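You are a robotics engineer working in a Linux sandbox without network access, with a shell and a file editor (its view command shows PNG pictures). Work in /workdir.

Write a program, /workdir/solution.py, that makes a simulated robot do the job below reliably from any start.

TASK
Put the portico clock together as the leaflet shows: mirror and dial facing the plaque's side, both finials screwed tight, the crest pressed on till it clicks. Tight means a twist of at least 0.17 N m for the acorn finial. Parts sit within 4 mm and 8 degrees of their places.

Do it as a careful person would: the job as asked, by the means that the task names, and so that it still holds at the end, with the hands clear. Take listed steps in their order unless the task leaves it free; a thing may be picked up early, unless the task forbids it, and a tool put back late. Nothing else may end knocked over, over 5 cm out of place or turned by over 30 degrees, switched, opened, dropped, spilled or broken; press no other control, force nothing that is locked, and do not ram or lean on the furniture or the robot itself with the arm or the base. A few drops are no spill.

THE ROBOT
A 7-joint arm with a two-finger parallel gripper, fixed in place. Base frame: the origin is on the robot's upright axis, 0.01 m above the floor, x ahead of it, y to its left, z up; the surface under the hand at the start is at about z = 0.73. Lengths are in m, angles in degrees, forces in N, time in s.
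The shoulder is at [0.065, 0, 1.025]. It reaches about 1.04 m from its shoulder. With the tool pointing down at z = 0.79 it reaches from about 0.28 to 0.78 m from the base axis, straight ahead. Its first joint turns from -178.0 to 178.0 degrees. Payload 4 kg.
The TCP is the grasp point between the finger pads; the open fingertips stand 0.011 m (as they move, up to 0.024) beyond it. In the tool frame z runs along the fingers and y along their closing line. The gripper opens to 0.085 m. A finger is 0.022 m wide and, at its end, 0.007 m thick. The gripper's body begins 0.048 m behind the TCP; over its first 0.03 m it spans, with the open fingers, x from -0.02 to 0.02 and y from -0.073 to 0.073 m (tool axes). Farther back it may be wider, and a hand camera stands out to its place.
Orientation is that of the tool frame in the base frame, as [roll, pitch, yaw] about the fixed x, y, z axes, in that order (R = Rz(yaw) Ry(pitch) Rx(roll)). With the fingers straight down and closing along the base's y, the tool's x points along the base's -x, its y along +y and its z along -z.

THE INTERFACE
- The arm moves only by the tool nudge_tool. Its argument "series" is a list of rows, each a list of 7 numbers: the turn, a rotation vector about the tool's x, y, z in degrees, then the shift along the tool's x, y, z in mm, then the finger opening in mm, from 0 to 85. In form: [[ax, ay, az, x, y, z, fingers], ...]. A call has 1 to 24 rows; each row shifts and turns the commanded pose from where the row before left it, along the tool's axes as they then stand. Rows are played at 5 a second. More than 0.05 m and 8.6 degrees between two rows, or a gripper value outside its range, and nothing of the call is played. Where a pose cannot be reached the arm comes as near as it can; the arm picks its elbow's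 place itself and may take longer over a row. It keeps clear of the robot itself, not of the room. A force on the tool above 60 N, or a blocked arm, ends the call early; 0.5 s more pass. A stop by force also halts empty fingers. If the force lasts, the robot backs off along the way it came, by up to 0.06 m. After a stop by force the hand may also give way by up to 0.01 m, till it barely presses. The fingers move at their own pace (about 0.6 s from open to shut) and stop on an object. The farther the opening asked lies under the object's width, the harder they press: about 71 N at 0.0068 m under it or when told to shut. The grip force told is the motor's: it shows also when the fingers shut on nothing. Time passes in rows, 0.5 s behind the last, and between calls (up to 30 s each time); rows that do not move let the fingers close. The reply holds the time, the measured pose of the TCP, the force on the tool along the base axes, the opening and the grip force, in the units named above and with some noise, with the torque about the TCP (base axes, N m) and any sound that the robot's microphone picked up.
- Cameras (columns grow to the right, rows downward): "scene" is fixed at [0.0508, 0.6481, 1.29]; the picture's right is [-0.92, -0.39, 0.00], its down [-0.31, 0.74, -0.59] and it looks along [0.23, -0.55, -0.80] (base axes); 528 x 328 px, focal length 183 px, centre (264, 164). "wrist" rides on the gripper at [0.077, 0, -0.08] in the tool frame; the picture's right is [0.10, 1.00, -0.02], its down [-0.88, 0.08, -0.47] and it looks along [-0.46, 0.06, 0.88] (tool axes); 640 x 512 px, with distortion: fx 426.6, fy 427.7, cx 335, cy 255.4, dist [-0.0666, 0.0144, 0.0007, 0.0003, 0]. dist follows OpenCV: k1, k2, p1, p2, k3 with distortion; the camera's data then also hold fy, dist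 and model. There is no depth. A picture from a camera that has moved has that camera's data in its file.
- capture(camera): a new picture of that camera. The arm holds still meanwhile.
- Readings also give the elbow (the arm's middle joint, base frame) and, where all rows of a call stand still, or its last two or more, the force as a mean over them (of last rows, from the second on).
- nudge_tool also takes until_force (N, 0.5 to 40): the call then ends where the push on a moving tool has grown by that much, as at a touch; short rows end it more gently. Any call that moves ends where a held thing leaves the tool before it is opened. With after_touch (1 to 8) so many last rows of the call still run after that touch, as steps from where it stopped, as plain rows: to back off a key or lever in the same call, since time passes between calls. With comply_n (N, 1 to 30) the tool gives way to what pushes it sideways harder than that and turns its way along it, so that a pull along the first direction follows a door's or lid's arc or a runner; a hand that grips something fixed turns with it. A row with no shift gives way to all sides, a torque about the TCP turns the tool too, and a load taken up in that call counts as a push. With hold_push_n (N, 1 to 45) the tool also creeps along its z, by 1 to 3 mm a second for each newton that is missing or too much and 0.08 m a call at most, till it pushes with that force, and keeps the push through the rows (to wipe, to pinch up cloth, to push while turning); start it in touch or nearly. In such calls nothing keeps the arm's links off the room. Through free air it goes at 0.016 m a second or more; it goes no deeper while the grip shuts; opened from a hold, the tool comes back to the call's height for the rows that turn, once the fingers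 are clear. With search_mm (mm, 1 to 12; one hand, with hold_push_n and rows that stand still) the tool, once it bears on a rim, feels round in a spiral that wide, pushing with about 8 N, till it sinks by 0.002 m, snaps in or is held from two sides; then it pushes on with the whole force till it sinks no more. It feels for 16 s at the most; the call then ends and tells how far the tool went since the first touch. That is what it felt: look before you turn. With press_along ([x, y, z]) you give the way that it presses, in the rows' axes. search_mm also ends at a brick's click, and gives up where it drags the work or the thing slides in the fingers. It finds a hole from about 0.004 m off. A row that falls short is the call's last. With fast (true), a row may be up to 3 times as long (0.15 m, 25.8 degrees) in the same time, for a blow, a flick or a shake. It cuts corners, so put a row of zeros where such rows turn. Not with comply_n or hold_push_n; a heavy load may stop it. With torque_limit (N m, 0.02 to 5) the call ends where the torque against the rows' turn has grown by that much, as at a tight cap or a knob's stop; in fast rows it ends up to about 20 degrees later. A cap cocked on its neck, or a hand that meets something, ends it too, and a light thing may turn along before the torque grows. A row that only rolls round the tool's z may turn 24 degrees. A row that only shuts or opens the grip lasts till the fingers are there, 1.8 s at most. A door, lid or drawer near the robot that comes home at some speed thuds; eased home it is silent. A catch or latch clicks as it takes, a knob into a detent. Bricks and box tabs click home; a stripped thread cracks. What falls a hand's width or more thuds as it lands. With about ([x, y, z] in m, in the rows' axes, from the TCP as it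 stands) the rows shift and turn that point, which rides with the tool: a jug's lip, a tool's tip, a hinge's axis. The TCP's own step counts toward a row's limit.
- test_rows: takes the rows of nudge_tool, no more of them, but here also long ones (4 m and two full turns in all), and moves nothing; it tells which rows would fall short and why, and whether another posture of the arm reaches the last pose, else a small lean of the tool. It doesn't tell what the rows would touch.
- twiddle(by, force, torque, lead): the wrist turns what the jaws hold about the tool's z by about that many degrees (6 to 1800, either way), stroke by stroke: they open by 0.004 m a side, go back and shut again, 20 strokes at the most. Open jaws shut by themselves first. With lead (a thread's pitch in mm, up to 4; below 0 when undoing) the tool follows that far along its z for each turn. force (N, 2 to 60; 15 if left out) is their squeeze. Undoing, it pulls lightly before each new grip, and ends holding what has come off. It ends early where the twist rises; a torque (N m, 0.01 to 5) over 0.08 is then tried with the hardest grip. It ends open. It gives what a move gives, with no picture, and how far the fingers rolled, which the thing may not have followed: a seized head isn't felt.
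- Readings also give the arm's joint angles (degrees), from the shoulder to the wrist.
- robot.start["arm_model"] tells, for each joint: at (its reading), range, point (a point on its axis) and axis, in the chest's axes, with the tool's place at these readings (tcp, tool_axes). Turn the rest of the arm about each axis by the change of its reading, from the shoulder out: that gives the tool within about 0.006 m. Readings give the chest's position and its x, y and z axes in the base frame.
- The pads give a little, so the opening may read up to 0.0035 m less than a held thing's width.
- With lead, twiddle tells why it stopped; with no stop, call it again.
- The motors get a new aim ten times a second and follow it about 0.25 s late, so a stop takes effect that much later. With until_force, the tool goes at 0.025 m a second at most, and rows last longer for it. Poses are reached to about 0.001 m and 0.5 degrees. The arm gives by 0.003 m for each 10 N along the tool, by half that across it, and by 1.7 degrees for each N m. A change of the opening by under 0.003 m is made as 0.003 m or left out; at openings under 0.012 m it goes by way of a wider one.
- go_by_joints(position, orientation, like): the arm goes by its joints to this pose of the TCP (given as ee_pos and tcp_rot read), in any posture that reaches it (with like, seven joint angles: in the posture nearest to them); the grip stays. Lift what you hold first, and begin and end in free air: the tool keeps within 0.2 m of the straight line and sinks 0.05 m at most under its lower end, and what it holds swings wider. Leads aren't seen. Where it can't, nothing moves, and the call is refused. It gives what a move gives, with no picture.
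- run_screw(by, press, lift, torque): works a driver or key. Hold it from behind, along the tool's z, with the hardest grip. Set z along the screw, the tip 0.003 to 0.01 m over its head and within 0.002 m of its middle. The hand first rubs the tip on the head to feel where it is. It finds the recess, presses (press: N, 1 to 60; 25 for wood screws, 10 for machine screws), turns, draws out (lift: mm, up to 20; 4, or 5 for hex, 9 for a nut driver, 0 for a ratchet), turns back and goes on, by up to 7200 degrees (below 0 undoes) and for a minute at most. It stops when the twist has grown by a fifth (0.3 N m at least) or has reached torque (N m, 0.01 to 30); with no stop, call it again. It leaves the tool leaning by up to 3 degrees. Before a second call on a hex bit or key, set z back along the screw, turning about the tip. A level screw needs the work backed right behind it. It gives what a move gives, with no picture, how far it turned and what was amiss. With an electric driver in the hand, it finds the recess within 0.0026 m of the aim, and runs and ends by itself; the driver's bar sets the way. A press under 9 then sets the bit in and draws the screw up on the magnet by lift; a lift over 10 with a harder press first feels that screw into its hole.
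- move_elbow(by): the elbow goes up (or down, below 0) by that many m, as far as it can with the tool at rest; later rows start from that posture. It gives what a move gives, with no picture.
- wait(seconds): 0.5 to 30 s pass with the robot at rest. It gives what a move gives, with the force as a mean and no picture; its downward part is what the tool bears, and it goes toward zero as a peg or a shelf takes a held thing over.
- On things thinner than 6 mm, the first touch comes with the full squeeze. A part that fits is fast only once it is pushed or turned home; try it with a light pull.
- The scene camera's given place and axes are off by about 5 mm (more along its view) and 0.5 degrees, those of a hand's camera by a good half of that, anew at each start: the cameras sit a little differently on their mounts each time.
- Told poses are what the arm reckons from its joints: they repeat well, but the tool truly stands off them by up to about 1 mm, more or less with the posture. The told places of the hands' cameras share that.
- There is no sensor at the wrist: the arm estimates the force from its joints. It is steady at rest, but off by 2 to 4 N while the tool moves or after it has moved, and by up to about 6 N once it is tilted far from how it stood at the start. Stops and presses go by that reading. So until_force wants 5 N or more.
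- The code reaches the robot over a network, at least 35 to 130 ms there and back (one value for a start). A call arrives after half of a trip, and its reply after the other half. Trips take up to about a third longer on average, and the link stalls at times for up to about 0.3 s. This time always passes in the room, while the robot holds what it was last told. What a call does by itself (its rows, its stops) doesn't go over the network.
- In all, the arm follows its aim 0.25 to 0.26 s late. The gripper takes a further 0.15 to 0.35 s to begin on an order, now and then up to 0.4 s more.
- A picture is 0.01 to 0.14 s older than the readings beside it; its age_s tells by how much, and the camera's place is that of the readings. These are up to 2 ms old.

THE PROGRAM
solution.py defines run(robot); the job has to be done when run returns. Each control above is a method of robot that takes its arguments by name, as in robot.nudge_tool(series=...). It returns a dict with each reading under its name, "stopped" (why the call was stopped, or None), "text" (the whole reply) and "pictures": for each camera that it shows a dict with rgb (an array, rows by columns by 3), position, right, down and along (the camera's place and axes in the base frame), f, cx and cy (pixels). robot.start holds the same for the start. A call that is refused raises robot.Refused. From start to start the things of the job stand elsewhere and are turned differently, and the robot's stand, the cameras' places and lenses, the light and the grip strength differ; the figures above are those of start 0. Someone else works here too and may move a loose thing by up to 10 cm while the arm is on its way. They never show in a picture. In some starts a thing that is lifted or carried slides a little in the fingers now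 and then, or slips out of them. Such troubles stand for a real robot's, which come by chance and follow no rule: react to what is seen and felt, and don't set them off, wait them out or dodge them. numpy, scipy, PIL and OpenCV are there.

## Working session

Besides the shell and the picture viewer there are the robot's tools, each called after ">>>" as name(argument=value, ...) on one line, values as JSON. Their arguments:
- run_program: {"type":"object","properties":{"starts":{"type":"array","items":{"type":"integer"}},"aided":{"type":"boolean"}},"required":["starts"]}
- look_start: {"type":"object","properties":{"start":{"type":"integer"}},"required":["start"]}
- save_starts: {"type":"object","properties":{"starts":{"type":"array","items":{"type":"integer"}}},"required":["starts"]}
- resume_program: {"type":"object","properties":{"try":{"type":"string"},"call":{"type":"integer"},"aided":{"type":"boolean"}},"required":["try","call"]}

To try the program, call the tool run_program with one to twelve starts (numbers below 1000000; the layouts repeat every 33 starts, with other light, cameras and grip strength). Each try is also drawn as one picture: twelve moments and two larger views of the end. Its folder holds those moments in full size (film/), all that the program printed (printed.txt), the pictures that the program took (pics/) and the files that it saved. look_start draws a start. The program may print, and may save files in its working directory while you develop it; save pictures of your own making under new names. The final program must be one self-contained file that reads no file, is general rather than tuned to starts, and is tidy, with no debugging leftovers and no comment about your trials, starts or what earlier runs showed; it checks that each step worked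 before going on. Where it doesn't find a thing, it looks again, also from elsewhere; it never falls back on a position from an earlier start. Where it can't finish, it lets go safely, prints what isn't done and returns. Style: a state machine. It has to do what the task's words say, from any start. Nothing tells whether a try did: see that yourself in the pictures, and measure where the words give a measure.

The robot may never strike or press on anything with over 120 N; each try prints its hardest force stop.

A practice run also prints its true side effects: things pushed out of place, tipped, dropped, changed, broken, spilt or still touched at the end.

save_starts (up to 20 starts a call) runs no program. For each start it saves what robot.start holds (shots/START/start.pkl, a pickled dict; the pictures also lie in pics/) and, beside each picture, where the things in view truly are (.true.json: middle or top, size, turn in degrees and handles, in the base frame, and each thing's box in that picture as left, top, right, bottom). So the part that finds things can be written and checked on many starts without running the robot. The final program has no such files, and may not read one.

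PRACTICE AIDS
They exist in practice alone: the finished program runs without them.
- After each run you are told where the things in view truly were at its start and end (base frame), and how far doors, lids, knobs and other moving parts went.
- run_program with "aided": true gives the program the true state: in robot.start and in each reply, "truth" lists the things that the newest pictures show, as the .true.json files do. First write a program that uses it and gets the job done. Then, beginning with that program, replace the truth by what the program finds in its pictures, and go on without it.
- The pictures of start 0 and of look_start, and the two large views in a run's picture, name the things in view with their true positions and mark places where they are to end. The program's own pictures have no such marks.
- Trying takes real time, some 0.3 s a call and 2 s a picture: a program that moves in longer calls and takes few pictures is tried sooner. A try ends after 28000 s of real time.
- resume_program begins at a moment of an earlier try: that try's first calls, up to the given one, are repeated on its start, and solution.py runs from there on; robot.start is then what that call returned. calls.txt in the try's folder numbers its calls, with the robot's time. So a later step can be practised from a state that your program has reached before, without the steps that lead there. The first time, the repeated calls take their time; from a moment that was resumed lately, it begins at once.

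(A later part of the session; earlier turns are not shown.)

```bash
cd /workdir && cat dev/m00_head.py dev/m10_kin.py dev/m12_arm.py dev/m20_shapes.py
```

```text
"""Assemble the portico clock."""
import copy
import functools
import itertools
import math
from dataclasses import dataclass, replace

import cv2
import numpy as np
from scipy import ndimage
from scipy.spatial import ConvexHull, cKDTree
from scipy.spatial.transform import Rotation

MM = 0.001
WIDE = 85 * MM
EX, EY, UP = np.eye(3)


# ------------------------------------------------------------------------------------------------
# Poses (4 x 4 matrices, metres; angles in degrees)
# ------------------------------------------------------------------------------------------------
def norm(v):
    return np.linalg.norm(v, axis=-1)


def unit(v):
    v = np.asarray(v, float)
    return v / np.maximum(norm(v), 1e-12)[..., None]


def rot(axis, angle):
    return Rotation.from_rotvec(unit(axis) * math.radians(angle)).as_matrix()


def rotvec(R):
    return Rotation.from_matrix(R).as_rotvec(degrees=True)


def pose(R=None, p=(0, 0, 0)):
    T = np.eye(4)
    if R is not None:
        T[:3, :3] = R
    T[:3, 3] = p
    return T


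def inv(T):
    return pose(T[:3, :3].T, -T[:3, :3].T @ T[:3, 3])


def apply(T, points):
    return np.asarray(points) @ T[:3, :3].T + T[:3, 3]


def shifted(T, by):
    return pose(T[:3, :3], T[:3, 3] + by)


def small_motion(x):
    """The pose of a shift x[:3] and a rotation vector x[3:6] (radians)."""
    return pose(Rotation.from_rotvec(x[3:6]).as_matrix(), x[:3])


def gap(A, B):
    """Distance and angle between two poses."""
    return norm(A[:3, 3] - B[:3, 3]), norm(rotvec(A[:3, :3].T @ B[:3, :3]))


def blend(A, B, t):
    turn = Rotation.from_rotvec(t * rotvec(A[:3, :3].T @ B[:3, :3]), degrees=True)
    return pose(A[:3, :3] @ turn.as_matrix(), A[:3, 3] + t * (B[:3, 3] - A[:3, 3]))


def heading(angle):
    return np.array([math.cos(math.radians(angle)), math.sin(math.radians(angle)), 0.0])


def bearing(v):
    return math.degrees(math.atan2(v[1], v[0]))


def angle_between(a, b):
    return math.degrees(math.acos(np.clip(unit(a) @ unit(b), -1, 1)))


def wrap(angle):
    return (angle + 180) % 360 - 180


# ------------------------------------------------------------------------------------------------
# Arm
# ------------------------------------------------------------------------------------------------
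class Kinematics:
    """The arm as shoulder, elbow and wrist: close enough to choose postures and foresee paths."""

    AXES = ((2, 1), (1, 1), (2, -1), (1, 1), (2, -1), (1, 1), (2, -1))
    MIN_BEND = 20

    def __init__(self, start):
        model = start["arm_model"]
        points = np.array(model["point"]) + start["chest position"]
        self.shoulder = np.array([points[0, 0], points[0, 1], points[1, 2]])
        self.upper = norm(points[3] - points[1])
        self.fore = norm(points[5] - points[3])
        self.hand = norm(np.add(model["tcp"], start["chest position"]) - points[5])
        self.low, self.high = np.array(model["range"]).T + [[6], [-6]]
        self.low[3] = self.MIN_BEND
        self.flange = np.eye(3)
        twist = self.forward(model["at"])[0][:3, :3].T @ np.array(model["tool_axes"]).T
        self.flange = rot(UP, 90 * round(bearing(twist[:, 0]) / 90))

    @classmethod
    def joint(cls, index, angle):
        axis, sign = cls.AXES[index]
        c, s = math.cos(math.radians(angle)), math.sin(math.radians(sign * angle))
        return np.array([[c, -s, 0], [s, c, 0], [0, 0, 1]] if axis == 2 else
                        [[c, 0, s], [0, 1, 0], [-s, 0, c]])

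    def forward(self, q):
        """Tool pose, elbow and wrist at these joint angles."""
        R = self.joint(0, q[0]) @ self.joint(1, q[1])
        elbow = self.shoulder + self.upper * R[:, 2]
        R = R @ self.joint(2, q[2]) @ self.joint(3, q[3])
        wrist = elbow + self.fore * R[:, 2]
        R = R @ self.joint(4, q[4]) @ self.joint(5, q[5]) @ self.joint(6, q[6])
        return pose(R @ self.flange, wrist + self.hand * R[:, 2]), elbow, wrist

    def postures(self, T):
        """The joint angles, elbow up, that put the tool at T."""
        w = T[:3, 3] - self.hand * T[:3, 2] - self.shoulder
        out, reach = math.hypot(w[0], w[1]), math.hypot(*w)
        cosine = (reach ** 2 - self.upper ** 2 - self.fore ** 2) / (2 * self.upper * self.fore)
        if abs(cosine) > 1 or out < 0.2:
            return []
        bend = math.acos(cosine)
        lean = math.atan2(out, w[2]) - math.asin(self.fore * math.sin(bend) / reach)
        R = (self.joint(0, bearing(w)) @ self.joint(1, math.degrees(lean + bend))).T
        R = R @ T[:3, :3] @ self.flange.T
        found = []
        for side in (1, -1):
            q5, q6 = -bearing(side * R[:, 2]), side * math.degrees(math.acos(min(R[2, 2], 1)))
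            q7 = -bearing((self.joint(4, q5) @ self.joint(5, q6)).T @ R[:, 0])
            q = np.array([bearing(w), math.degrees(lean), 0, math.degrees(bend), q5, q6, q7])
            if (q > self.low).all() and (q < self.high).all():
                found.append(q)
        return sorted(found, key=lambda q: abs(q[4]))


class Trouble(Exception):
    """A step went otherwise than planned."""


class Arm:
    """Moves in base coordinates, and the latest readings."""

    def __init__(self, robot):
        self.robot = robot
        self.kinematics = Kinematics(robot.start)
        self.opening = WIDE
        self.note(robot.start)
        self.aim = self.pose

    def note(self, reply):
        self.reply = reply
        self.pose = pose(Rotation.from_euler("xyz", reply["tcp_rot"], degrees=True).as_matrix(),
                         reply["ee_pos"])
        self.joints = np.array(reply["joint angles"])
        self.force = np.array(reply.get("mean force", reply["contact_force"]))
        self.width = reply["grip_width"]

    def call(self, control, aim=None, **arguments):
        """Use a control that leaves the arm aiming at `aim`, or else at where it stands."""
        try:
            self.note(getattr(self.robot, control)(**arguments))
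        except self.robot.Refused as refusal:
            raise Trouble(f"{control} was refused: {refusal}") from refusal
        cut_short = self.reply["stopped"] or "short by" in self.reply["text"]
        self.aim = self.pose if aim is None or cut_short else aim
        return self.reply

    def follow(self, path, step=45 * MM, rest=0, **options):
        """Move through the poses in straight lines; tell whether nothing stopped the arm."""
        poses = [self.aim]
        for goal in path:
            origin = poses[-1]
            distance, angle = gap(origin, goal)
            count = int(max(distance / step, angle / 8.4)) + 1
            poses += [blend(origin, goal, (i + 1) / count) for i in range(count)]
        poses += poses[-1:] * rest
        while len(poses) > 1:
            steps = [inv(A) @ B for A, B in itertools.pairwise(poses[:25])]
            rows = [np.r_[rotvec(D[:3, :3]), D[:3, 3] / MM, self.opening / MM].round(4).tolist()
                    for D in steps]
            poses = poses[len(rows):]
            self.call("nudge_tool", poses[0], series=rows, **options)
            if self.aim is not poses[0]:
                return False
        return True

    def move(self, path, **options):
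        if not self.follow(path, **options):
            raise Trouble(f"the arm stopped: {self.reply['stopped'] or 'out of reach'}")

    def swing(self, T, joints):
        angles = Rotation.from_matrix(T[:3, :3]).as_euler("xyz", degrees=True)
        self.call("go_by_joints", T, position=T[:3, 3].tolist(), orientation=angles.tolist(),
                  like=joints.tolist())
        if self.reply["stopped"]:
            raise Trouble(f"the arm stopped: {self.reply['stopped']}")

    def set_fingers(self, opening):
        self.opening = float(np.clip(opening, 0, WIDE))
        self.follow([], rest=2)


# ------------------------------------------------------------------------------------------------
# Shapes (millimetres in the constructors, metres inside)
# ------------------------------------------------------------------------------------------------
SKIN = 0.15 * MM


def midpoints(length, spacing):
    count = max(1, round(length / spacing))
    return (np.arange(count) + 0.5) / count


class Block:
    """A box given by its ranges along x, y and z; one number is a range about zero."""

    def __init__(self, paint, *ranges):
        self.paint = paint
        self.frame = np.eye(4)
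        self.low, self.high = np.array([r if np.ndim(r) else (-r, r) for r in ranges]).T * MM

    def distance(self, points):
        beyond = np.maximum(self.low - points, points - self.high)
        return norm(np.maximum(beyond, 0)) + np.minimum(beyond.max(-1), 0)

    def hides(self, points, eye):
        if (self.high - self.low).min() < 2 * SKIN:
            return np.zeros(len(points), bool)
        ray = eye - points + 1e-12
        a, b = (self.low + SKIN - points) / ray, (self.high - SKIN - points) / ray
        return np.maximum(np.minimum(a, b).max(1), 0) < np.minimum(np.maximum(a, b).min(1), 1)

    def edges(self, eye, spacing):
        """Points on the edges and the edges' directions."""
        size, rows = self.high - self.low, []
        for axis, a, b in itertools.product(range(3), (0, 1), (0, 1)):
            across = [(axis + 1) % 3, (axis + 2) % 3]
            thin = size[across] < MM
            if size[axis] < MM or (thin & [a, b]).any():
                continue
            share = np.outer(midpoints(size[axis], spacing), np.eye(3)[axis])
            share[:, across] = np.where(thin, 0.5, [a, b])
            rows.append(np.c_[self.low + share * size, np.tile(np.eye(3)[axis], (len(share), 1))])
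        return np.concatenate(rows)

    def surface(self, spacing):
        """Points on the faces and their normals."""
        size, rows = self.high - self.low, []
        for axis, side in itertools.product(range(3), (0, 1)):
            shares = [[side] if i == axis else midpoints(size[i], spacing) for i in range(3)]
            points = self.low + np.array(list(itertools.product(*shares))) * size
            normal = np.eye(3)[axis] * (2 * side - 1)
            if np.delete(size, axis).min() > MM:
                rows.append(np.c_[points, np.tile(normal, (len(points), 1))])
        return np.concatenate(rows)


class Turned:
    """A solid of revolution, given by (radius, height) pairs from the bottom up."""

    def __init__(self, paint, profile, at=(0, 0, 0), turn=None):
        self.paint = paint
        self.frame = pose(turn, np.array(at) * MM)
        self.r, self.z = np.array(profile, float).T * MM
        side = np.diff(self.z) > 0.3 * MM
        self.r0, self.z0, self.z1 = self.r[:-1][side], self.z[:-1][side], self.z[1:][side]
        self.slope = np.diff(self.r)[side] / np.diff(self.z)[side]

    @staticmethod
    def spokes(radius, spacing):
        angles = 2 * np.pi * midpoints(max(2 * np.pi * radius / spacing, 8), 1)
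        return np.c_[np.cos(angles), np.sin(angles), 0 * angles]

    def distance(self, points):
        z = points[:, 2]
        outward = norm(points[:, :2]) - np.interp(z, self.z, self.r)
        return np.maximum(outward, np.maximum(self.z[0] - z, z - self.z[-1]))

    def hides(self, points, eye):
        ray = eye - points + 1e-12
        z, rise = points[:, 2:], ray[:, 2:]
        a, b = (self.z0 + SKIN / 5 - z) / rise, (self.z1 - SKIN / 5 - z) / rise
        enter, leave = np.maximum(np.minimum(a, b), 0), np.minimum(np.maximum(a, b), 1)
        radius, growth = self.r0 - SKIN + self.slope * (z - self.z0), self.slope * rise
        A = (ray[:, :2] ** 2).sum(1, keepdims=True) - growth ** 2
        B = (ray[:, :2] * points[:, :2]).sum(1, keepdims=True) - radius * growth
        C = (points[:, :2] ** 2).sum(1, keepdims=True) - radius ** 2
        t = np.array([enter, leave, np.clip(-B / (A + 1e-18), enter, leave)])
        return ((((A * t + 2 * B) * t + C).min(0) < 0) & (enter < leave)).any(1)

    def edges(self, eye, spacing):
        """Points on the sharp rims and on the outline seen from `eye`, and their directions."""
        dr, dz = np.diff(self.r), np.diff(self.z)
        sharp = np.r_[True, abs(np.diff(np.arctan2(dz + 1e-9, dr))) > 0.7, True]
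        rows = []
        for i in np.flatnonzero(self.r > 1.5 * MM):
            out = self.spokes(self.r[i], spacing)
            if not sharp[i]:
                facing = np.outer(dz[i - 1:i + 1], out @ eye - self.r[i]).T - dr[i - 1:i + 1] * (eye[2] - self.z[i])
                out = out[facing.prod(1) < 0]
            rows.append(np.c_[self.r[i] * out + self.z[i] * UP, -out[:, 1], out[:, 0], out[:, 2]])
        for r0, z0, z1, slope in zip(self.r0, self.z0, self.z1, self.slope):
            cosine = (r0 + slope * (eye[2] - z0)) / (math.hypot(eye[0], eye[1]) + 1e-9)
            rise = midpoints((z1 - z0) * math.hypot(1, slope), spacing)[:, None] * (z1 - z0)
            for side in (1, -1) if abs(cosine) < 1 else ():
                out = heading(bearing(eye) + side * math.degrees(math.acos(cosine)))
                along = (slope * out + UP) / math.hypot(1, slope)
                rows.append(np.c_[(r0 + slope * rise) * out + (z0 + rise) * UP, 0 * rise + along])
        return np.concatenate(rows)

    def surface(self, spacing):
        """Points on the surface and their normals."""
        rows = []
        for r, z, dr, dz in zip(self.r, self.z, np.diff(self.r), np.diff(self.z)):
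            for t in midpoints(math.hypot(dr, dz), spacing):
                out = self.spokes(r + t * dr, spacing)
                rows.append(np.c_[(r + t * dr) * out + (z + t * dz) * UP, unit(dz * out - dr * UP)])
        return np.concatenate(rows)


class Shape:
    """Several solids fixed together."""

    def __init__(self, *solids):
        self.solids = solids

    def joined(self, other, T):
        added = [copy.copy(solid) for solid in other.solids]
        for solid in added:
            solid.frame = T @ solid.frame
        return Shape(*self.solids, *added)

    def distance(self, points):
        return np.min([s.distance(apply(inv(s.frame), points)) for s in self.solids], axis=0)

    def hides(self, points, eye):
        hidden = np.zeros(len(points), bool)
        for solid in self.solids:
            back = inv(solid.frame)
            hidden |= solid.hides(apply(back, points), apply(back, eye))
        return hidden

    def edges(self, eye, spacing):
        """The edge points that the shape itself leaves in sight of `eye`, and their directions."""
        points, directions = [], []
        for solid in self.solids:
            rows = solid.edges(apply(inv(solid.frame), eye), spacing)
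            points.append(apply(solid.frame, rows[:, :3]))
            directions.append(rows[:, 3:] @ solid.frame[:3, :3].T)
        points, directions = np.concatenate(points), np.concatenate(directions)
        seen = ~self.hides(points, eye)
        return points[seen], directions[seen]

    def cloud(self):
        """Points all over the shape, its edges included."""
        return np.concatenate([
            apply(s.frame, np.r_[s.surface(5 * MM), s.edges(UP, 3 * MM)][:, :3]) for s in self.solids])

    def hull(self):
        return self.cloud[ConvexHull(self.cloud).vertices]

    def middle(self):
        return (self.cloud.min(0) + self.cloud.max(0)) / 2

    def radius(self):
        return norm(self.cloud - self.middle).max()


def finger_reach(opening):
    """How far the fingertips stand beyond the TCP; they swing forward as they close."""
    return math.sqrt((57.5 * MM) ** 2 - (opening / 2 - 5.5 * MM) ** 2) - 33 * MM


@functools.lru_cache(64)
def hand_shape(opening):
    inner, tip = opening / 2 / MM, finger_reach(opening) / MM
    fingers = [Block("hand", half, sorted((side * inner, side * (inner + thick))), span)
               for half, thick, span in ((11, 7.5, (tip - 39, tip)), (11, 16, (tip - 39, tip - 14)),
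                                         (20, 32, (-60, tip - 39)))
               for side in (1, -1)]
    return Shape(*fingers, Block("hand", 20, 73, (-95, -48)), Block("hand", 38, 43, (-140, -66)),
                 Block("hand", (30, 108), 30, (-135, -64)))
```

```bash
cd /workdir && cat dev/m22_parts.py dev/m30_camera.py dev/m34_fit.py
```

```text
def hole(radius, at):
    return Turned("dark", [(radius, 0), (0, 0)], at)


def socket(paint, radius, bottom, top, x=0, y=0):
    return Turned(paint, [(radius, bottom), (radius, top), (4.3, top)], (x, y, 0))


# Every part stands on its origin, and its front faces -y. One common scale is measured at the start.
ROD_X, ROD_TOP = 76, 166
FORWARD = rot(EX, 90)
SHAPES = {
    "plinth": Shape(
        Block("dark", 107.2, 46.2, (5.7, 11.2)), Block("dark", 103.5, 43, (11.2, 31)),
        Block("brass", 43.5, (15, 27.4), (31, 45.8)), Block("dark", 40.4, (18.1, 24.3), (45.8, 45.8)),
        Block("brass", 30, (-43.8, -43), (13, 27.5)), socket("brass", 10.3, 31, 43.8, y=-17.9),
        *[Turned("brass", [(3.9, 31), (3.9, 164.5), (3, ROD_TOP), (0, ROD_TOP)], (x, 0, 0))
          for x in (-ROD_X, ROD_X)]),
    "mirror": Shape(Block("brown", 40, 3, (0, 108)), Block("glass", 36, (-3.1, -3.1), (16, 104))),
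    "urn": Shape(
        Turned("brass", [(0, 0), (3.9, 0), (3.9, 10.5), (9, 10.5), (9, 13.5), (4.2, 18.6)]),
        Turned("blue", [(4.2, 18.6), (11.6, 27), (13.3, 35), (13.2, 41), (7, 49.4)]),
        Turned("brass", [(7, 49.4), (1, 57.5)])),
    "base": Shape(Turned("brass", [(5.5, 0), (18, 0), (18, 9), (15.5, 10.6), (15.5, 12), (13.5, 13.6),
                                   (13.5, 16), (5.5, 16)])),
    "column": Shape(Turned("white", [(4.6, 0), (11.1, 0), (12, 1.5), (12, 78.5), (11.1, 80), (4.6, 80)])),
    "capital": Shape(Turned("brass", [(4.6, 0), (12.3, 0), (12.3, 5), (14.8, 5), (14.8, 7.5)]),
                     Block("brass", 16.4, 16.4, (7.5, 16)), hole(4.6, (0, 0, 16))),
    "bridge": Shape(
        Block("dark", 98, 27.7, (0, 13)), hole(4.7, (ROD_X, 0, 13)), hole(4.7, (-ROD_X, 0, 13)),
        Block("brass", 90, (27.7, 28.1), (3.8, 9.5)), Block("brass", 90, (-28.1, -27.7), (3.8, 9.5)),
        Block("brass", 16.4, 12.3, (13, 27)), Block("dark", 9.6, 5.8, (27, 27))),
    "finial": Shape(Turned("brass", [(4.6, 0), (11.7, 0), (11.7, 13.2), (6.2, 15), (6.2, 17.8), (9.6, 20.8),
                                     (8.9, 27), (5.6, 32), (0.5, 36)])),
    "drum": Shape(
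        Block("brass", 9, 4.9, (0, 13.4)), Block("brass", 15.8, 11.8, (13.4, 22.5)),
        Turned("brass", [(0, -17.4), (37.5, -17.4), (37.5, 17.4), (33.1, 17.4)], (0, 0, 57), FORWARD),
        Turned("white", [(33.1, 17.5), (0, 17.5)], (0, 0, 57), FORWARD), socket("brass", 9.2, 94, 107)),
    "crest": Shape(Turned("silver", [(0, 0), (3.8, 0), (3.8, 10.4), (9.5, 10.4), (9.5, 13.5), (5, 13.5), (5, 16.4),
                                     (10, 21), (11.4, 27), (9.5, 34), (5.4, 40), (0.5, 44.3)])),
    "mirror holder": Shape(
        Block("wood", 100, 35, (0, 15)), Block("wood", (-85.6, 3.6), 8.3, (15, 35)),
        Block("dark", (-81.2, -0.8), 3.2, (35, 35)), socket("wood", 10.6, 15, 27, x=65)),
    "movement holder": Shape(
        Block("wood", 100, 40, (0, 15)), Block("wood", (21.5, 59), 14.6, (15, 29)),
        Block("dark", (30.5, 50), 5.4, (29, 29)), socket("wood", 10.6, 15, 27, x=-65)),
    "bridge rest": Shape(Block("wood", 65, 24.8, (0, 4.4)), Block("wood", (49, 61), 24.8, (4.4, 14)),
                         Block("wood", (-61, -49), 24.8, (4.4, 14))),
}
HOLDERS = ("mirror holder", "movement holder", "bridge rest")
ROUND = ("urn", "base", "column", "finial", "crest")


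@dataclass(frozen=True)
class Step:
    """A part's place on the plinth (mm), and the height at which it meets its rod or socket."""

    kind: str
    seat: tuple
    mouth: float
    turns: tuple = tuple(range(0, 360, 15))


def on_both_rods(kind, height, **options):
    return [Step(kind, (x, 0, height), ROD_TOP, **options) for x in (-ROD_X, ROD_X)]


LEAFLET = (
    [Step("urn", (0, -17.9, 33.3), 43.8)],
    [Step("mirror", (0, 21.2, 31), 45.8, (0,))],
    on_both_rods("base", 31),
    on_both_rods("column", 47),
    on_both_rods("capital", 127, turns=(0, 90, 180, 270)),
    [Step("bridge", (0, 0, 143), ROD_TOP, (0, 180))],
    on_both_rods("finial", 156),
    [Step("drum", (0, 0, 156.6), 170, (0,))],
    [Step("crest", (0, 0, 253.2), 263.6)],
)


@dataclass(eq=False)
class Thing:
    """A part or a holder, where it is believed to be."""

    kind: str
    pose: np.ndarray
    scale: float
    shape: Shape = None

    def __post_init__(self):
        self.shape = self.shape or SHAPES[self.kind]

    @property
    def middle(self):
        return self.placed(self.shape.middle)

    @property
    def radius(self):
        return self.shape.radius * self.scale

    @property
    def cloud(self):
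        return self.placed(self.shape.cloud)

    def at(self, T):
        return replace(self, pose=T)

    def placed(self, points):
        return apply(self.pose, np.asarray(points) * self.scale)

    def local(self, points):
        return apply(inv(self.pose), points) / self.scale

    def distance(self, points):
        return self.shape.distance(self.local(points)) * self.scale

    def hides(self, points, eye):
        near = norm(np.cross(unit(points - eye), self.middle - eye)) < self.radius
        if near.any():
            near[near] = self.shape.hides(self.local(points[near]), self.local(eye))
        return near


# ------------------------------------------------------------------------------------------------
# The wrist camera
# ------------------------------------------------------------------------------------------------
def told_pose(picture):
    u, _, vt = np.linalg.svd(np.array([picture["right"], picture["down"], picture["along"]]).T)
    return pose(u @ vt, picture["position"])


def solve(residuals, spread, softness, rounds=4):
    """Robust least squares from zero; `spread` is how far each unknown is expected to stray.

    Returns the unknowns and their covariance."""
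    spread = np.asarray(spread, float)
    x, free = np.zeros(len(spread)), np.flatnonzero(spread)
    covariance = np.zeros((len(x), len(x)))
    for _ in range(rounds):
        r = residuals(x)
        J = np.array([(residuals(x + step) - r) / 1e-6 for step in np.eye(len(x))[free] * 1e-6])
        weighted = J / (1 + (r / softness) ** 2) ** 2
        inverse = np.linalg.inv(weighted @ J.T + np.diag(spread[free] ** -2))
        x[free] -= inverse @ (weighted @ r + x[free] / spread[free] ** 2)
        covariance[np.ix_(free, free)] = inverse
    return x, covariance


class Camera:
    """The lens, and how the camera truly sits on the hand."""

    def __init__(self, picture, tool):
        self.focal = np.array([picture["f"], picture.get("fy", picture["f"])])
        self.centre = np.array([picture["cx"], picture["cy"]]) - 0.5
        self.dist = np.array(picture.get("dist", np.zeros(5)), float)
        self.size = np.array(picture["rgb"].shape[1::-1])
        self.told_mount = inv(tool) @ told_pose(picture)
        self.error = np.eye(4)

    @property
    def mount(self):
        return self.told_mount @ self.error

    def pixels(self, points):
        """Pixels of points given in the camera's axes."""
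        x, y = np.moveaxis(points[..., :2] / np.maximum(points[..., 2:], 0.01), -1, 0)
        k1, k2, p1, p2, k3 = self.dist
        r2 = np.minimum(x * x + y * y, 2)
        radial = 1 + r2 * (k1 + r2 * (k2 + r2 * k3))
        return np.stack([x * radial + 2 * p1 * x * y + p2 * (r2 + 2 * x * x),
                         y * radial + 2 * p2 * x * y + p1 * (r2 + 2 * y * y)], -1) * self.focal + self.centre

    def rays(self, pixels):
        plane = cv2.undistortPoints(((pixels - self.centre) / self.focal)[:, None], np.eye(3), self.dist)
        return unit(np.c_[plane[:, 0], np.ones(len(plane))])

    def shows(self, pixels, margin=3):
        return ((pixels > margin) & (pixels < self.size - 1 - margin)).all(-1)

    def calibrate(self, views):
        """Find the mount's error from features that two pictures share."""
        pairs = []
        for a, b in itertools.combinations(views, 2):
            (rays_a, looks_a), (rays_b, looks_b) = a.features, b.features
            if min(len(rays_a), len(rays_b)) < 2 or gap(a.told, b.told)[0] < 0.03:
                continue
            unlike = 1 - looks_a @ looks_b.T
            best, (first, second) = unlike.argmin(1), np.partition(unlike, 1, axis=1)[:, :2].T
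            sure = (unlike.argmin(0)[best] == np.arange(len(best))) & (first < np.minimum(0.15, 0.65 * second))
            pairs += [((a.told, b.told), (rays_a[i], rays_b[best[i]])) for i in np.flatnonzero(sure)[:60]]
        if len(pairs) < 30:
            return
        told, rays = (np.array(column) for column in zip(*pairs))

        def misses(x):
            T = told @ (self.error @ small_motion(x))
            sight = np.einsum("nkij,nkj->nki", T[..., :3, :3], rays)
            normal = np.cross(sight, np.diff(T[..., :3, 3], axis=1))
            return self.focal[0] * (normal[:, 0] * sight[:, 1]).sum(1) / norm(norm(normal))

        for softness in (8, 3, 1.5, 0.8):
            self.error = self.error @ small_motion(solve(misses, [3 * MM] * 3 + [0.006] * 3, softness)[0])


class View:
    """A picture of the wrist camera, with the state of the hand."""

    def __init__(self, picture, camera, opening):
        self.camera, self.opening = camera, opening
        self.rgb = np.asarray(picture["rgb"], np.uint8)
        self.told = told_pose(picture)
        self.tool = self.told @ inv(camera.told_mount)
        self.fingers = Shape(*hand_shape(opening).solids[:6])

    @property
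    def pose(self):
        return self.told @ self.camera.error

    @property
    def eye(self):
        return self.pose[:3, 3]

    def project(self, points):
        return self.camera.pixels(apply(inv(self.pose), points))

    def finger_mask(self):
        mask = np.zeros(self.rgb.shape[:2], np.uint8)
        for block in self.fingers.solids:
            corners = np.array(list(itertools.product(*zip(block.low, block.high))))
            pixels = self.project(apply(self.tool, corners))
            cv2.fillConvexPoly(mask, cv2.convexHull(pixels.round().astype(np.int32)), 1)
        return cv2.dilate(mask, np.ones((21, 21), np.uint8)) > 0

    def features(self):
        grey = cv2.cvtColor(self.rgb, cv2.COLOR_RGB2GRAY)
        spots, looks = cv2.SIFT_create(1200, contrastThreshold=0.015).detectAndCompute(
            grey, np.uint8(~self.finger_mask))
        if not spots:
            return np.zeros((0, 3)), np.zeros((0, 128))
        order = np.argsort([-spot.response for spot in spots])
        pixels = np.array([spot.pt for spot in spots])[order] - 0.25
        return self.camera.rays(pixels), unit(looks[order]).astype(np.float32)


def sample(image, pixels):
    """The image's values at pixels given as a two-dimensional array of (column, row)."""
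    return cv2.remap(image, pixels.astype(np.float32), None, cv2.INTER_LINEAR,
                     borderMode=cv2.BORDER_REPLICATE)


# ------------------------------------------------------------------------------------------------
# Fitting shapes to the edges in pictures
# ------------------------------------------------------------------------------------------------
def in_sight(points, view, others):
    """Which of the points the picture shows, past the fingers and the other things."""
    back = inv(view.tool)
    seen = view.camera.shows(view.project(points))
    seen &= ~view.fingers.hides(apply(back, points), apply(back, view.eye))
    for other in others:
        seen &= ~other.hides(points, view.eye)
    return seen


class Outline:
    """A thing's edges in one view, and the picture's edges found across them."""

    def __init__(self, thing, view, others, reach):
        self.view = view
        per_pixel = norm(view.eye - thing.middle) / view.camera.focal[0]
        points, directions = thing.shape.edges(thing.local(view.eye), 4 * per_pixel)
        seen = in_sight(thing.placed(points), view, others)
        self.points, directions = points[seen], directions[seen]
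        self.pixels = view.project(thing.placed(self.points))
        along = unit(view.project(thing.placed(self.points + 0.1 * MM * directions)) - self.pixels)
        self.normals = along[:, ::-1] * [1, -1]
        if seen.any():
            self.find_edges(along, reach)

    def find_edges(self, along, reach):
        steps = np.arange(-reach - 2, reach + 3.0)
        lines = self.pixels[:, None] + steps[:, None] * self.normals[:, None]
        image = np.float32(self.view.rgb)
        profile = np.mean([sample(image, lines + t * along[:, None]) for t in (-1.5, -0.5, 0.5, 1.5)], 0)
        change = norm(profile[:, 2:] - profile[:, :-2])
        before, here, after = change[:, :-2], change[:, 1:-1], change[:, 2:]
        self.offsets = steps[2:-2] + 0.5 * (before - after) / np.minimum(before - 2 * here + after, -1e-3)
        contrast = here / (norm(profile[:, 2:-2]) + 60)
        self.strength = np.clip((contrast - 0.03) / 0.12, 0, 1.5) * ((here >= before) & (here > after))

    def shifts(self, thing):
        return ((self.view.project(thing.placed(self.points)) - self.pixels) * self.normals).sum(1)

    def match(self, thing, tolerance):
        """Pair each point with the picture's likeliest edge; return how well each is borne out."""
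        nearness = np.exp(-0.5 * ((self.offsets - self.shifts(thing)[:, None]) / tolerance) ** 2)
        best = np.arange(len(nearness)), (self.strength * nearness).argmax(1)
        self.target, strength = self.offsets[best], np.minimum(self.strength[best], 1)
        self.weight = np.sqrt(strength) * (nearness[best] > 0.02)
        return strength * nearness[best]

    def misses(self, thing):
        return (self.shifts(thing) - self.target) * self.weight


def outlines(thing, views, others, reach):
    found = [Outline(thing, view, others, reach) for view in views]
    return [outline for outline in found if len(outline.points)]


def varied(thing, x, axes=np.eye(3)):
    """The thing shifted by x[:3], turned by x[3:6] about its middle and grown by x[6]."""
    pivot = pose(axes, thing.middle)
    return replace(thing, pose=pivot @ small_motion(x) @ inv(pivot) @ thing.pose, scale=thing.scale * (1 + x[6]))


def fit(thing, views, others, spread, reach=8, axes=np.eye(3)):
    """Move the thing till its edges lie on the pictures'; also tell which share of them does."""
    found = []
    for span in (reach, reach // 2, 3) if reach > 7 else (reach, 3):
        found = outlines(thing, views, others, span)
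        if not found:
            return thing, 0.0
        for tolerance in (span / 2, span / 3, span / 4):
            for outline in found:
                outline.match(thing, tolerance)

            def misses(x, start=thing):
                moved = varied(start, x, axes)
                return np.concatenate([outline.misses(moved) for outline in found])

            thing = varied(thing, solve(misses, spread, 1.5 * tolerance, rounds=2)[0], axes)
    return thing, float(np.concatenate([outline.match(thing, 0.8) for outline in found]).mean())
```

```bash
cd /workdir && cat dev/m50_route.py dev/m52_grasp.py dev/devlog.py
```

```text
# ------------------------------------------------------------------------------------------------
# Free space and routes
# ------------------------------------------------------------------------------------------------
def thinned_cloud(points, cell):
    return points[np.unique(np.round(points / cell) @ [1, 1e3, 1e6], return_index=True)[1]]


class Obstacles:
    """A cloud of points to keep clear of, over the table top."""

    FAR = 30 * MM

    def __init__(self, points, table, sparse=None):
        self.points, self.table = points, table
        self.sparse = thinned_cloud(points, 15 * MM) if sparse is None else sparse

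    def tree(self):
        return cKDTree(self.points)

    def around(self, point):
        """The same obstacles, cut down for quick tests of a hand that works at the point."""
        return Obstacles(self.points[norm((self.points - point)[:, :2]) < 0.22], self.table, self.sparse)

    def hand_room(self, T, opening):
        """The distances from the fingertips and from the rest of the hand to the nearest point."""
        points = apply(inv(T), self.points)
        points = points[(abs(points - [0.035, 0, -0.055]) < np.array([0.073, 0.075, 0.085]) + self.FAR).all(1)]
        rooms = [block.distance(points).min(initial=self.FAR) for block in hand_shape(opening).solids]
        return min(rooms[:4]), min(rooms[4:])

    def hand_height(self, T, opening):
        """The heights of the fingertips and of the rest of the hand over the table."""
        up = T[2, :3]
        lows = [np.minimum(s.low * up, s.high * up).sum() + T[2, 3] - self.table for s in hand_shape(opening).solids]
        return min(lows[:4]), min(lows[4:])

    def load_room(self, points):
        nearest = self.tree.query(points, distance_upper_bound=self.FAR)[0].min()
        return min(self.FAR, nearest)

    def arm_room(self, T, elbow, wrist):
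        room = self.FAR
        for a, b in ((apply(T, [0, 0, -0.17]), wrist), (wrist, elbow)):
            t = np.clip((self.sparse - a) @ (b - a) / norm(b - a) ** 2, 0, 1)
            nearest = norm(self.sparse - a - np.outer(t, b - a)).min()
            room = min(room, min(nearest, a[2] - self.table, b[2] - self.table) - 50 * MM)
        return room


class Router:
    """Plans and drives collision-free moves: up, across by the joints, and down."""

    def __init__(self, arm):
        self.arm, self.kinematics = arm, arm.kinematics

    def continued(self, T, joints):
        """The posture for T that follows on from `joints` without a flip of the wrist, or None."""
        for q in sorted(self.kinematics.postures(T), key=lambda q: abs(q - joints).max()):
            if abs(q[4] + q[6] - joints[4] - joints[6]) < 60 and abs(q[4] - joints[4]) < 80:
                return q
        return None

    def line(self, A, B, joints):
        """Poses and postures along the straight line from A to B, or None if out of reach."""
        distance, angle = gap(A, B)
        count, stations = int(max(distance / (15 * MM), angle / 6)) + 1, []
        for i in range(count + 1):
            T = blend(A, B, i / count)
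            joints = self.continued(T, joints)
            if joints is None:
                return None
            stations.append((T, joints))
        return stations

    def arc(self, start, end):
        """Poses and postures along the even turn of all joints between two stations."""
        (A, qa), (B, qb) = start, end
        slips = [inv(self.kinematics.forward(q)[0]) @ T for T, q in (start, end)]
        count = int(max(abs(qb - qa) / [2, 2, 4, 3, 5, 4, 8])) + 1
        return [(self.kinematics.forward(qa + t * (qb - qa))[0] @ blend(*slips, t), qa + t * (qb - qa))
                for t in np.linspace(0, 1, count + 1)]

    def rise(self, T, joints, height):
        """The way from T up to a height, drawn in toward the shoulder as far as the reach needs."""
        lift = max(height - T[2, 3], 0)
        if lift < MM:
            return [(T, joints)]
        inward = -unit((T[:3, 3] - self.kinematics.hand * T[:3, 2] - self.kinematics.shoulder) * [1, 1, 0])
        for share in (0, 0.2, 0.4, 0.7, 1.1, -0.3):
            top = shifted(T, lift * (UP + share * inward))
            stations = self.line(blend(T, top, min(1, 0.02 / lift)), top, joints)
            if stations:
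                return [(T, joints)] + stations
        return None

    def room(self, station, obstacles, load):
        T, joints = station
        room = min(*obstacles.hand_room(T, self.arm.opening), *obstacles.hand_height(T, self.arm.opening),
                   obstacles.arm_room(T, *self.kinematics.forward(joints)[1:]))
        if load is not None:
            points = apply(T, load)
            room = min(room, obstacles.load_room(points), points[:, 2].min() - obstacles.table)
        return room

    def is_clear(self, stations, obstacles, load):
        """Whether the way keeps a good margin, which may shrink only toward its two ends."""
        ends = [(s[0], self.room(s, obstacles, load)) for s in (stations[0], stations[-1])]
        for station in stations[len(stations) // 2:] + stations[:len(stations) // 2]:
            needed = min(25 * MM, *(min(0.7 * room, room - MM) + 0.1 * gap(T, station[0])[0]
                                    for T, room in ends))
            if self.room(station, obstacles, load) < needed:
                return False
        return True

    def plan(self, goal, obstacles, load=None, posture=None):
        """The legs (up, across, down) of a way to the goal, or None."""
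        here, joints = self.arm.aim, self.arm.joints
        postures = [posture] if posture is not None else sorted(
            self.kinematics.postures(goal), key=lambda q: abs(q - joints).max() + abs(q[4]))
        heights = max(here[2, 3], goal[2, 3]) + np.array([-1, 0, 0.04, 0.08, 0.13, 0.18, 0.24, 0.31, 0.38])
        for q, height in itertools.product(postures, heights):
            up, down = self.rise(here, joints, height), self.rise(goal, q, height)
            if up and down:
                across = self.arc(up[-1], down[-1])
                if self.is_clear(up + across + down[::-1], obstacles, load):
                    return up, across, down[::-1]
        return None

    def drive(self, legs):
        up, across, down = legs
        bends = np.array([q[5] for _, q in across])
        turn = abs(across[-1][1] - across[0][1])
        lift, drop = [T for T, _ in up[1:][-1:]], [T for T, _ in down[1:][-1:]]
        if abs(bends).min() > 15 or turn[4] < 30:
            self.arm.move(lift + self.thinned([T for T, _ in across]))
        elif lift:
            self.arm.move(lift)
        T, q = down[0]
        sag = self.kinematics.forward(q)[1][2] - self.arm.reply["elbow"][2]
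        if gap(self.arm.aim, T)[0] > MM or abs(self.arm.joints - q)[4:].max() > 40 or sag > 0.06:
            self.arm.swing(T, q)
        self.arm.move(drop, rest=1)

    @staticmethod
    def thinned(poses):
        """As few of the poses as give rows of a legal length."""
        kept = [poses[0]]
        for T, following in itertools.pairwise(poses[1:]):
            distance, angle = gap(kept[-1], following)
            if distance > 44 * MM or angle > 8.3:
                kept.append(T)
        return kept[1:] + poses[-1:]

    def travel(self, goal, obstacles, load=None, posture=None):
        legs = self.plan(goal, obstacles, load, posture)
        if legs is None:
            raise Trouble("no clear way leads there")
        self.drive(legs)


# ------------------------------------------------------------------------------------------------
# Choosing grasps
# ------------------------------------------------------------------------------------------------
@dataclass(frozen=True)
class Hold:
    """Two opposite patches of a part that the pads can press on (mm)."""

    width: float
    heights: tuple
    half_breadth: float = 2
    turns: tuple = None  # of the closing line about the part's axis; None for any
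    aims: tuple = None  # (across, height) of good places for the pads; None for the middle
    cost: float = 0


ACROSS, ALONG = (0, 180), (90, 270)
HOLDS = {
    "plinth": [Hold(20.6, (31, 43.8), turns=tuple(range(0, 360, 30)))],
    "mirror": [Hold(6, (0, 108), 40, ACROSS, ((0, 94), (24, 94), (-24, 94))),
               Hold(80, (0, 108), 3, ALONG, ((0, 96),), cost=4)],
    "urn": [Hold(26.6, (32, 42))],
    "base": [Hold(35.5, (0, 9))],
    "column": [Hold(23.6, (0, 80), aims=((0, 66), (0, 72), (0, 48)))],
    "capital": [Hold(33, (7.5, 16), 16, ACROSS + ALONG)],
    "bridge": [Hold(24.6, (13, 27), 16, ACROSS), Hold(32.8, (13, 27), 12, ALONG, cost=0.3),
               Hold(56, (0, 13), 40, ACROSS, cost=1)],
    "finial": [Hold(23.6, (0, 13))],
    "drum": [Hold(35.5, (30, 90), 20, ACROSS, ((0, 72),)), Hold(18.4, (95, 107), cost=2),
             Hold(75.5, (52, 62), 17, ALONG, cost=3)],
    "crest": [Hold(22.8, (22, 32))],
}
TIP_CLEARANCE = 1.5 * MM


@dataclass(eq=False)
class Grasp:
    """The tool's pose in a part's frame, and the part's width there."""

    pose: np.ndarray
    width: float


def pad_place(thing, hold, aim, lean, floors):
    """The tool's pose on a hold that closes along y, backed off the floors, and its cost."""
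    R = rot(EY, 180 + lean)
    reach = finger_reach(hold.width * thing.scale * MM)
    tip = np.array([aim[0], 0, aim[1]]) * thing.scale * MM + 10 * MM * R[:, 2]
    for up, level in floors * 2:
        tip = tip + up * max(0, level + TIP_CLEARANCE - tip @ up + 11 * MM * abs(R[:, 0] @ up))
    x, z = np.meshgrid(np.arange(-hold.half_breadth, hold.half_breadth + 1), np.arange(*hold.heights) + 0.5)
    patch = (np.c_[x.ravel(), 0 * x.ravel(), z.ravel()] * thing.scale * MM - tip) @ R
    covered = patch[(abs(patch[:, 0]) < 10.5 * MM) & (patch[:, 2] < -0.5 * MM) & (patch[:, 2] > -36 * MM)]
    if len(covered) < 14:
        return None, math.inf
    return pose(R, tip - reach * R[:, 2]), hold.cost + 25 / len(covered) + abs(aim[0]) / 30


def grasp_families(thing, up_after):
    """Grasps, with their cost, in groups that differ only by a turn about the part's axis."""
    up_now = thing.pose[2, :3]
    families = []
    for hold in HOLDS[thing.kind]:
        turns = hold.turns or range(0, 360, 15)
        leaning = [up for up in (up_now, up_after) if abs(up[2]) < 0.95]
        if hold.turns is None and leaning:
            turns = [bearing(leaning[0]), bearing(leaning[0]) + 180]
        groups = [turns] if thing.kind in ROUND and not leaning else [[turn] for turn in turns]
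        for group in groups:
            spin = rot(UP, group[0])
            floors = [(unit(up @ spin * [1, 0, 1]), (thing.shape.hull @ up).min() * thing.scale)
                      for up in (up_now, up_after)]
            if max(abs(up @ spin[:, 1]) for up in (up_now, up_after)) > 0.5:
                continue
            if thing.kind in ("plinth", "bridge", "drum") and hold.width < 34:
                floors.append((UP, hold.heights[0] * thing.scale * MM))
            for aim, lean in itertools.product(hold.aims or [(0, np.mean(hold.heights))], range(-180, 180, 5)):
                T, cost = pad_place(thing, hold, aim, lean, floors)
                if T is None:
                    continue
                tilts = [angle_between(-spin @ T[:3, 2], up) for up in (up_now, up_after)]
                if tilts[0] < 80 and tilts[1] < 92:
                    grasps = [Grasp(pose(rot(UP, turn)) @ T, hold.width * thing.scale * MM) for turn in group]
                    families.append((cost + sum(tilts) / 90 + (np.array(tilts) ** 2).sum() / 60 ** 2, grasps))
    return sorted(families, key=lambda family: family[0])


@dataclass(eq=False)
class Visit:
    """How the open hand comes to a pose at a part, or leaves it."""

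    pose: np.ndarray
    standoff: np.ndarray
    posture: np.ndarray
    opening: float
    cost: float


@dataclass(eq=False)
class Transfer:
    """A way to take a thing and bring it to a target pose."""

    thing: Thing
    grasp: Grasp
    pick: Visit
    place: Visit
    cost: float

    @property
    def target(self):
        return self.place.pose @ inv(self.grasp.pose)


class GraspPlanner:
    def __init__(self, router):
        self.router, self.kinematics = router, router.kinematics

    def strain(self, q):
        """A cost for postures near the joints' ends or with a cramped elbow."""
        spare = np.minimum(q - self.kinematics.low, self.kinematics.high - q)
        return np.maximum(1 - spare / 20, 0).sum() + abs(q[4]) / 120 + max(q[1] - 70, 0) / 20

    def visit(self, T, width, lift, obstacles, budget):
        """The best way to be at T, coming or going open and moving up by `lift` shut; or None."""
        postures = [q for q in self.kinematics.postures(T) if self.strain(q) < budget]
        tips, body = obstacles.hand_height(T, width)
        if not postures or tips < 0.5 * MM or body < 4 * MM:
            return None
        q = min(postures, key=self.strain)
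        if (obstacles.arm_room(T, *self.kinematics.forward(q)[1:]) < 5 * MM
                or not self.router.line(T, shifted(T, lift * UP), q)):
            return None

        def crowding(poses, opening, limit):
            worst = 0
            for station in poses:
                tips, body = obstacles.hand_room(station, opening)
                room = min(tips, body - 1.5 * MM)
                worst = max(worst, math.inf if room < 0.8 * MM else 5 * MM / min(room, 12 * MM) - 5 / 12)
                if worst >= limit:
                    return math.inf
            return worst

        budget -= self.strain(q)
        carried = crowding([shifted(T, h * UP) for h in np.arange(0, lift, 12 * MM)], width, budget)
        best = None
        for spare, away in itertools.product((7, 4, 2.5), (-T[:3, 2], UP)) if carried < budget else ():
            opening = min(width + 2 * spare * MM, WIDE)
            snug = 8 * MM / (opening - width) - 4 / 7
            way = self.router.line(T, shifted(T, 50 * MM * away), q) if snug + carried < budget else None
            if way:
                cost = snug + max(carried, crowding([station for station, _ in way], opening, budget - snug))
                if cost < budget:
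                    best, budget = Visit(T, *way[-1], opening, cost + self.strain(q)), cost - 0.05
        return best

    def best_visit(self, options, lift, obstacles, budget):
        """The cheapest of the visits to (tool pose, grasp) options."""
        best = None, None
        for T, grasp in sorted(options, key=lambda o: min(map(self.strain, self.kinematics.postures(o[0])), default=9)):
            visit = self.visit(T, grasp.width, lift, obstacles, budget)
            if visit:
                best, budget = (visit, grasp), visit.cost - 0.05
        return best

    def transfer(self, thing, targets, obstacles, drop, max_tilt=92, budget=25):
        """The cheapest transfer to one of the targets, which differ by turns about the vertical."""
        here, there = obstacles.around(thing.middle), obstacles.around(targets[0][:3, 3])
        best = None
        for cost, grasps in grasp_families(thing, targets[0][2, :3]):
            if cost >= budget:
                break
            if angle_between((targets[0] @ grasps[0].pose)[:3, 2], -UP) > max_tilt:
                continue
            pick, grasp = self.best_visit([(thing.pose @ g.pose, g) for g in grasps], 30 * MM, here, budget - cost)
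            if pick:
                place, _ = self.best_visit([(T @ grasp.pose, grasp) for T in targets], drop, there, budget - cost - pick.cost)
                if place:
                    best = Transfer(thing, grasp, pick, place, cost + pick.cost + place.cost)
                    budget = best.cost - 0.15
        return best


"""development wrapper: logs calls and keeps the pictures"""
import pickle,time,numpy as np
T0=time.time();F=None
def log(*a):
    global F
    if F is None: F=open('log.txt','w')
    print(*a,file=F,flush=True)
class Logged:
    def __init__(s,robot): s.r=robot;s.start=robot.start;s.Refused=robot.Refused;s.n=0;s.last=robot.start;s.truth=robot.start.get('truth');s.vf=open('views.pk','wb');s.npic=0
    def __getattr__(s,name):
        def f(**k):
            try: r=getattr(s.r,name)(**k)
            except s.Refused as e: log('  REFUSED',name,e); raise
            s.n+=1
            if 'truth' in r: s.truth=r['truth']
            if name=='capture':
                pickle.dump((s.n,{a:b for a,b in r['pictures'][k['camera']].items() if a!='rgb'},{a:b for a,b in s.last.items() if a not in('pictures','truth')},r.get('truth')),s.vf);s.vf.flush()
                log(f'  #{s.n} capture v{s.npic}');s.npic+=1
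            elif 'ee_pos' in r:
                s.last=r
                skip=('time_s','ee_pos','tcp_rot','contact_force','moment','grip_width','grasp_force','joint angles','elbow','joints allow','chest','mean force')
                extra=' | '.join(l for l in r['text'].split('\n') if not l.startswith(skip))
                o={a:(np.round(b,2).tolist()) for a,b in k.items() if a not in('series','position','orientation','like')}
                log(f"  #{s.n} {name[:5]}{len(k.get('series',[])) or ''} {o or ''} t{r['time_s']}/{time.time()-T0:.0f} p{r['ee_pos']} F{r.get('mean force',r['contact_force'])} w{r['grip_width']*1000:.1f}/{r['grasp_force']:.0f} q{np.round(r['joint angles']).astype(int).tolist()} {extra}".replace(', ',','))
            return r
        return f
```

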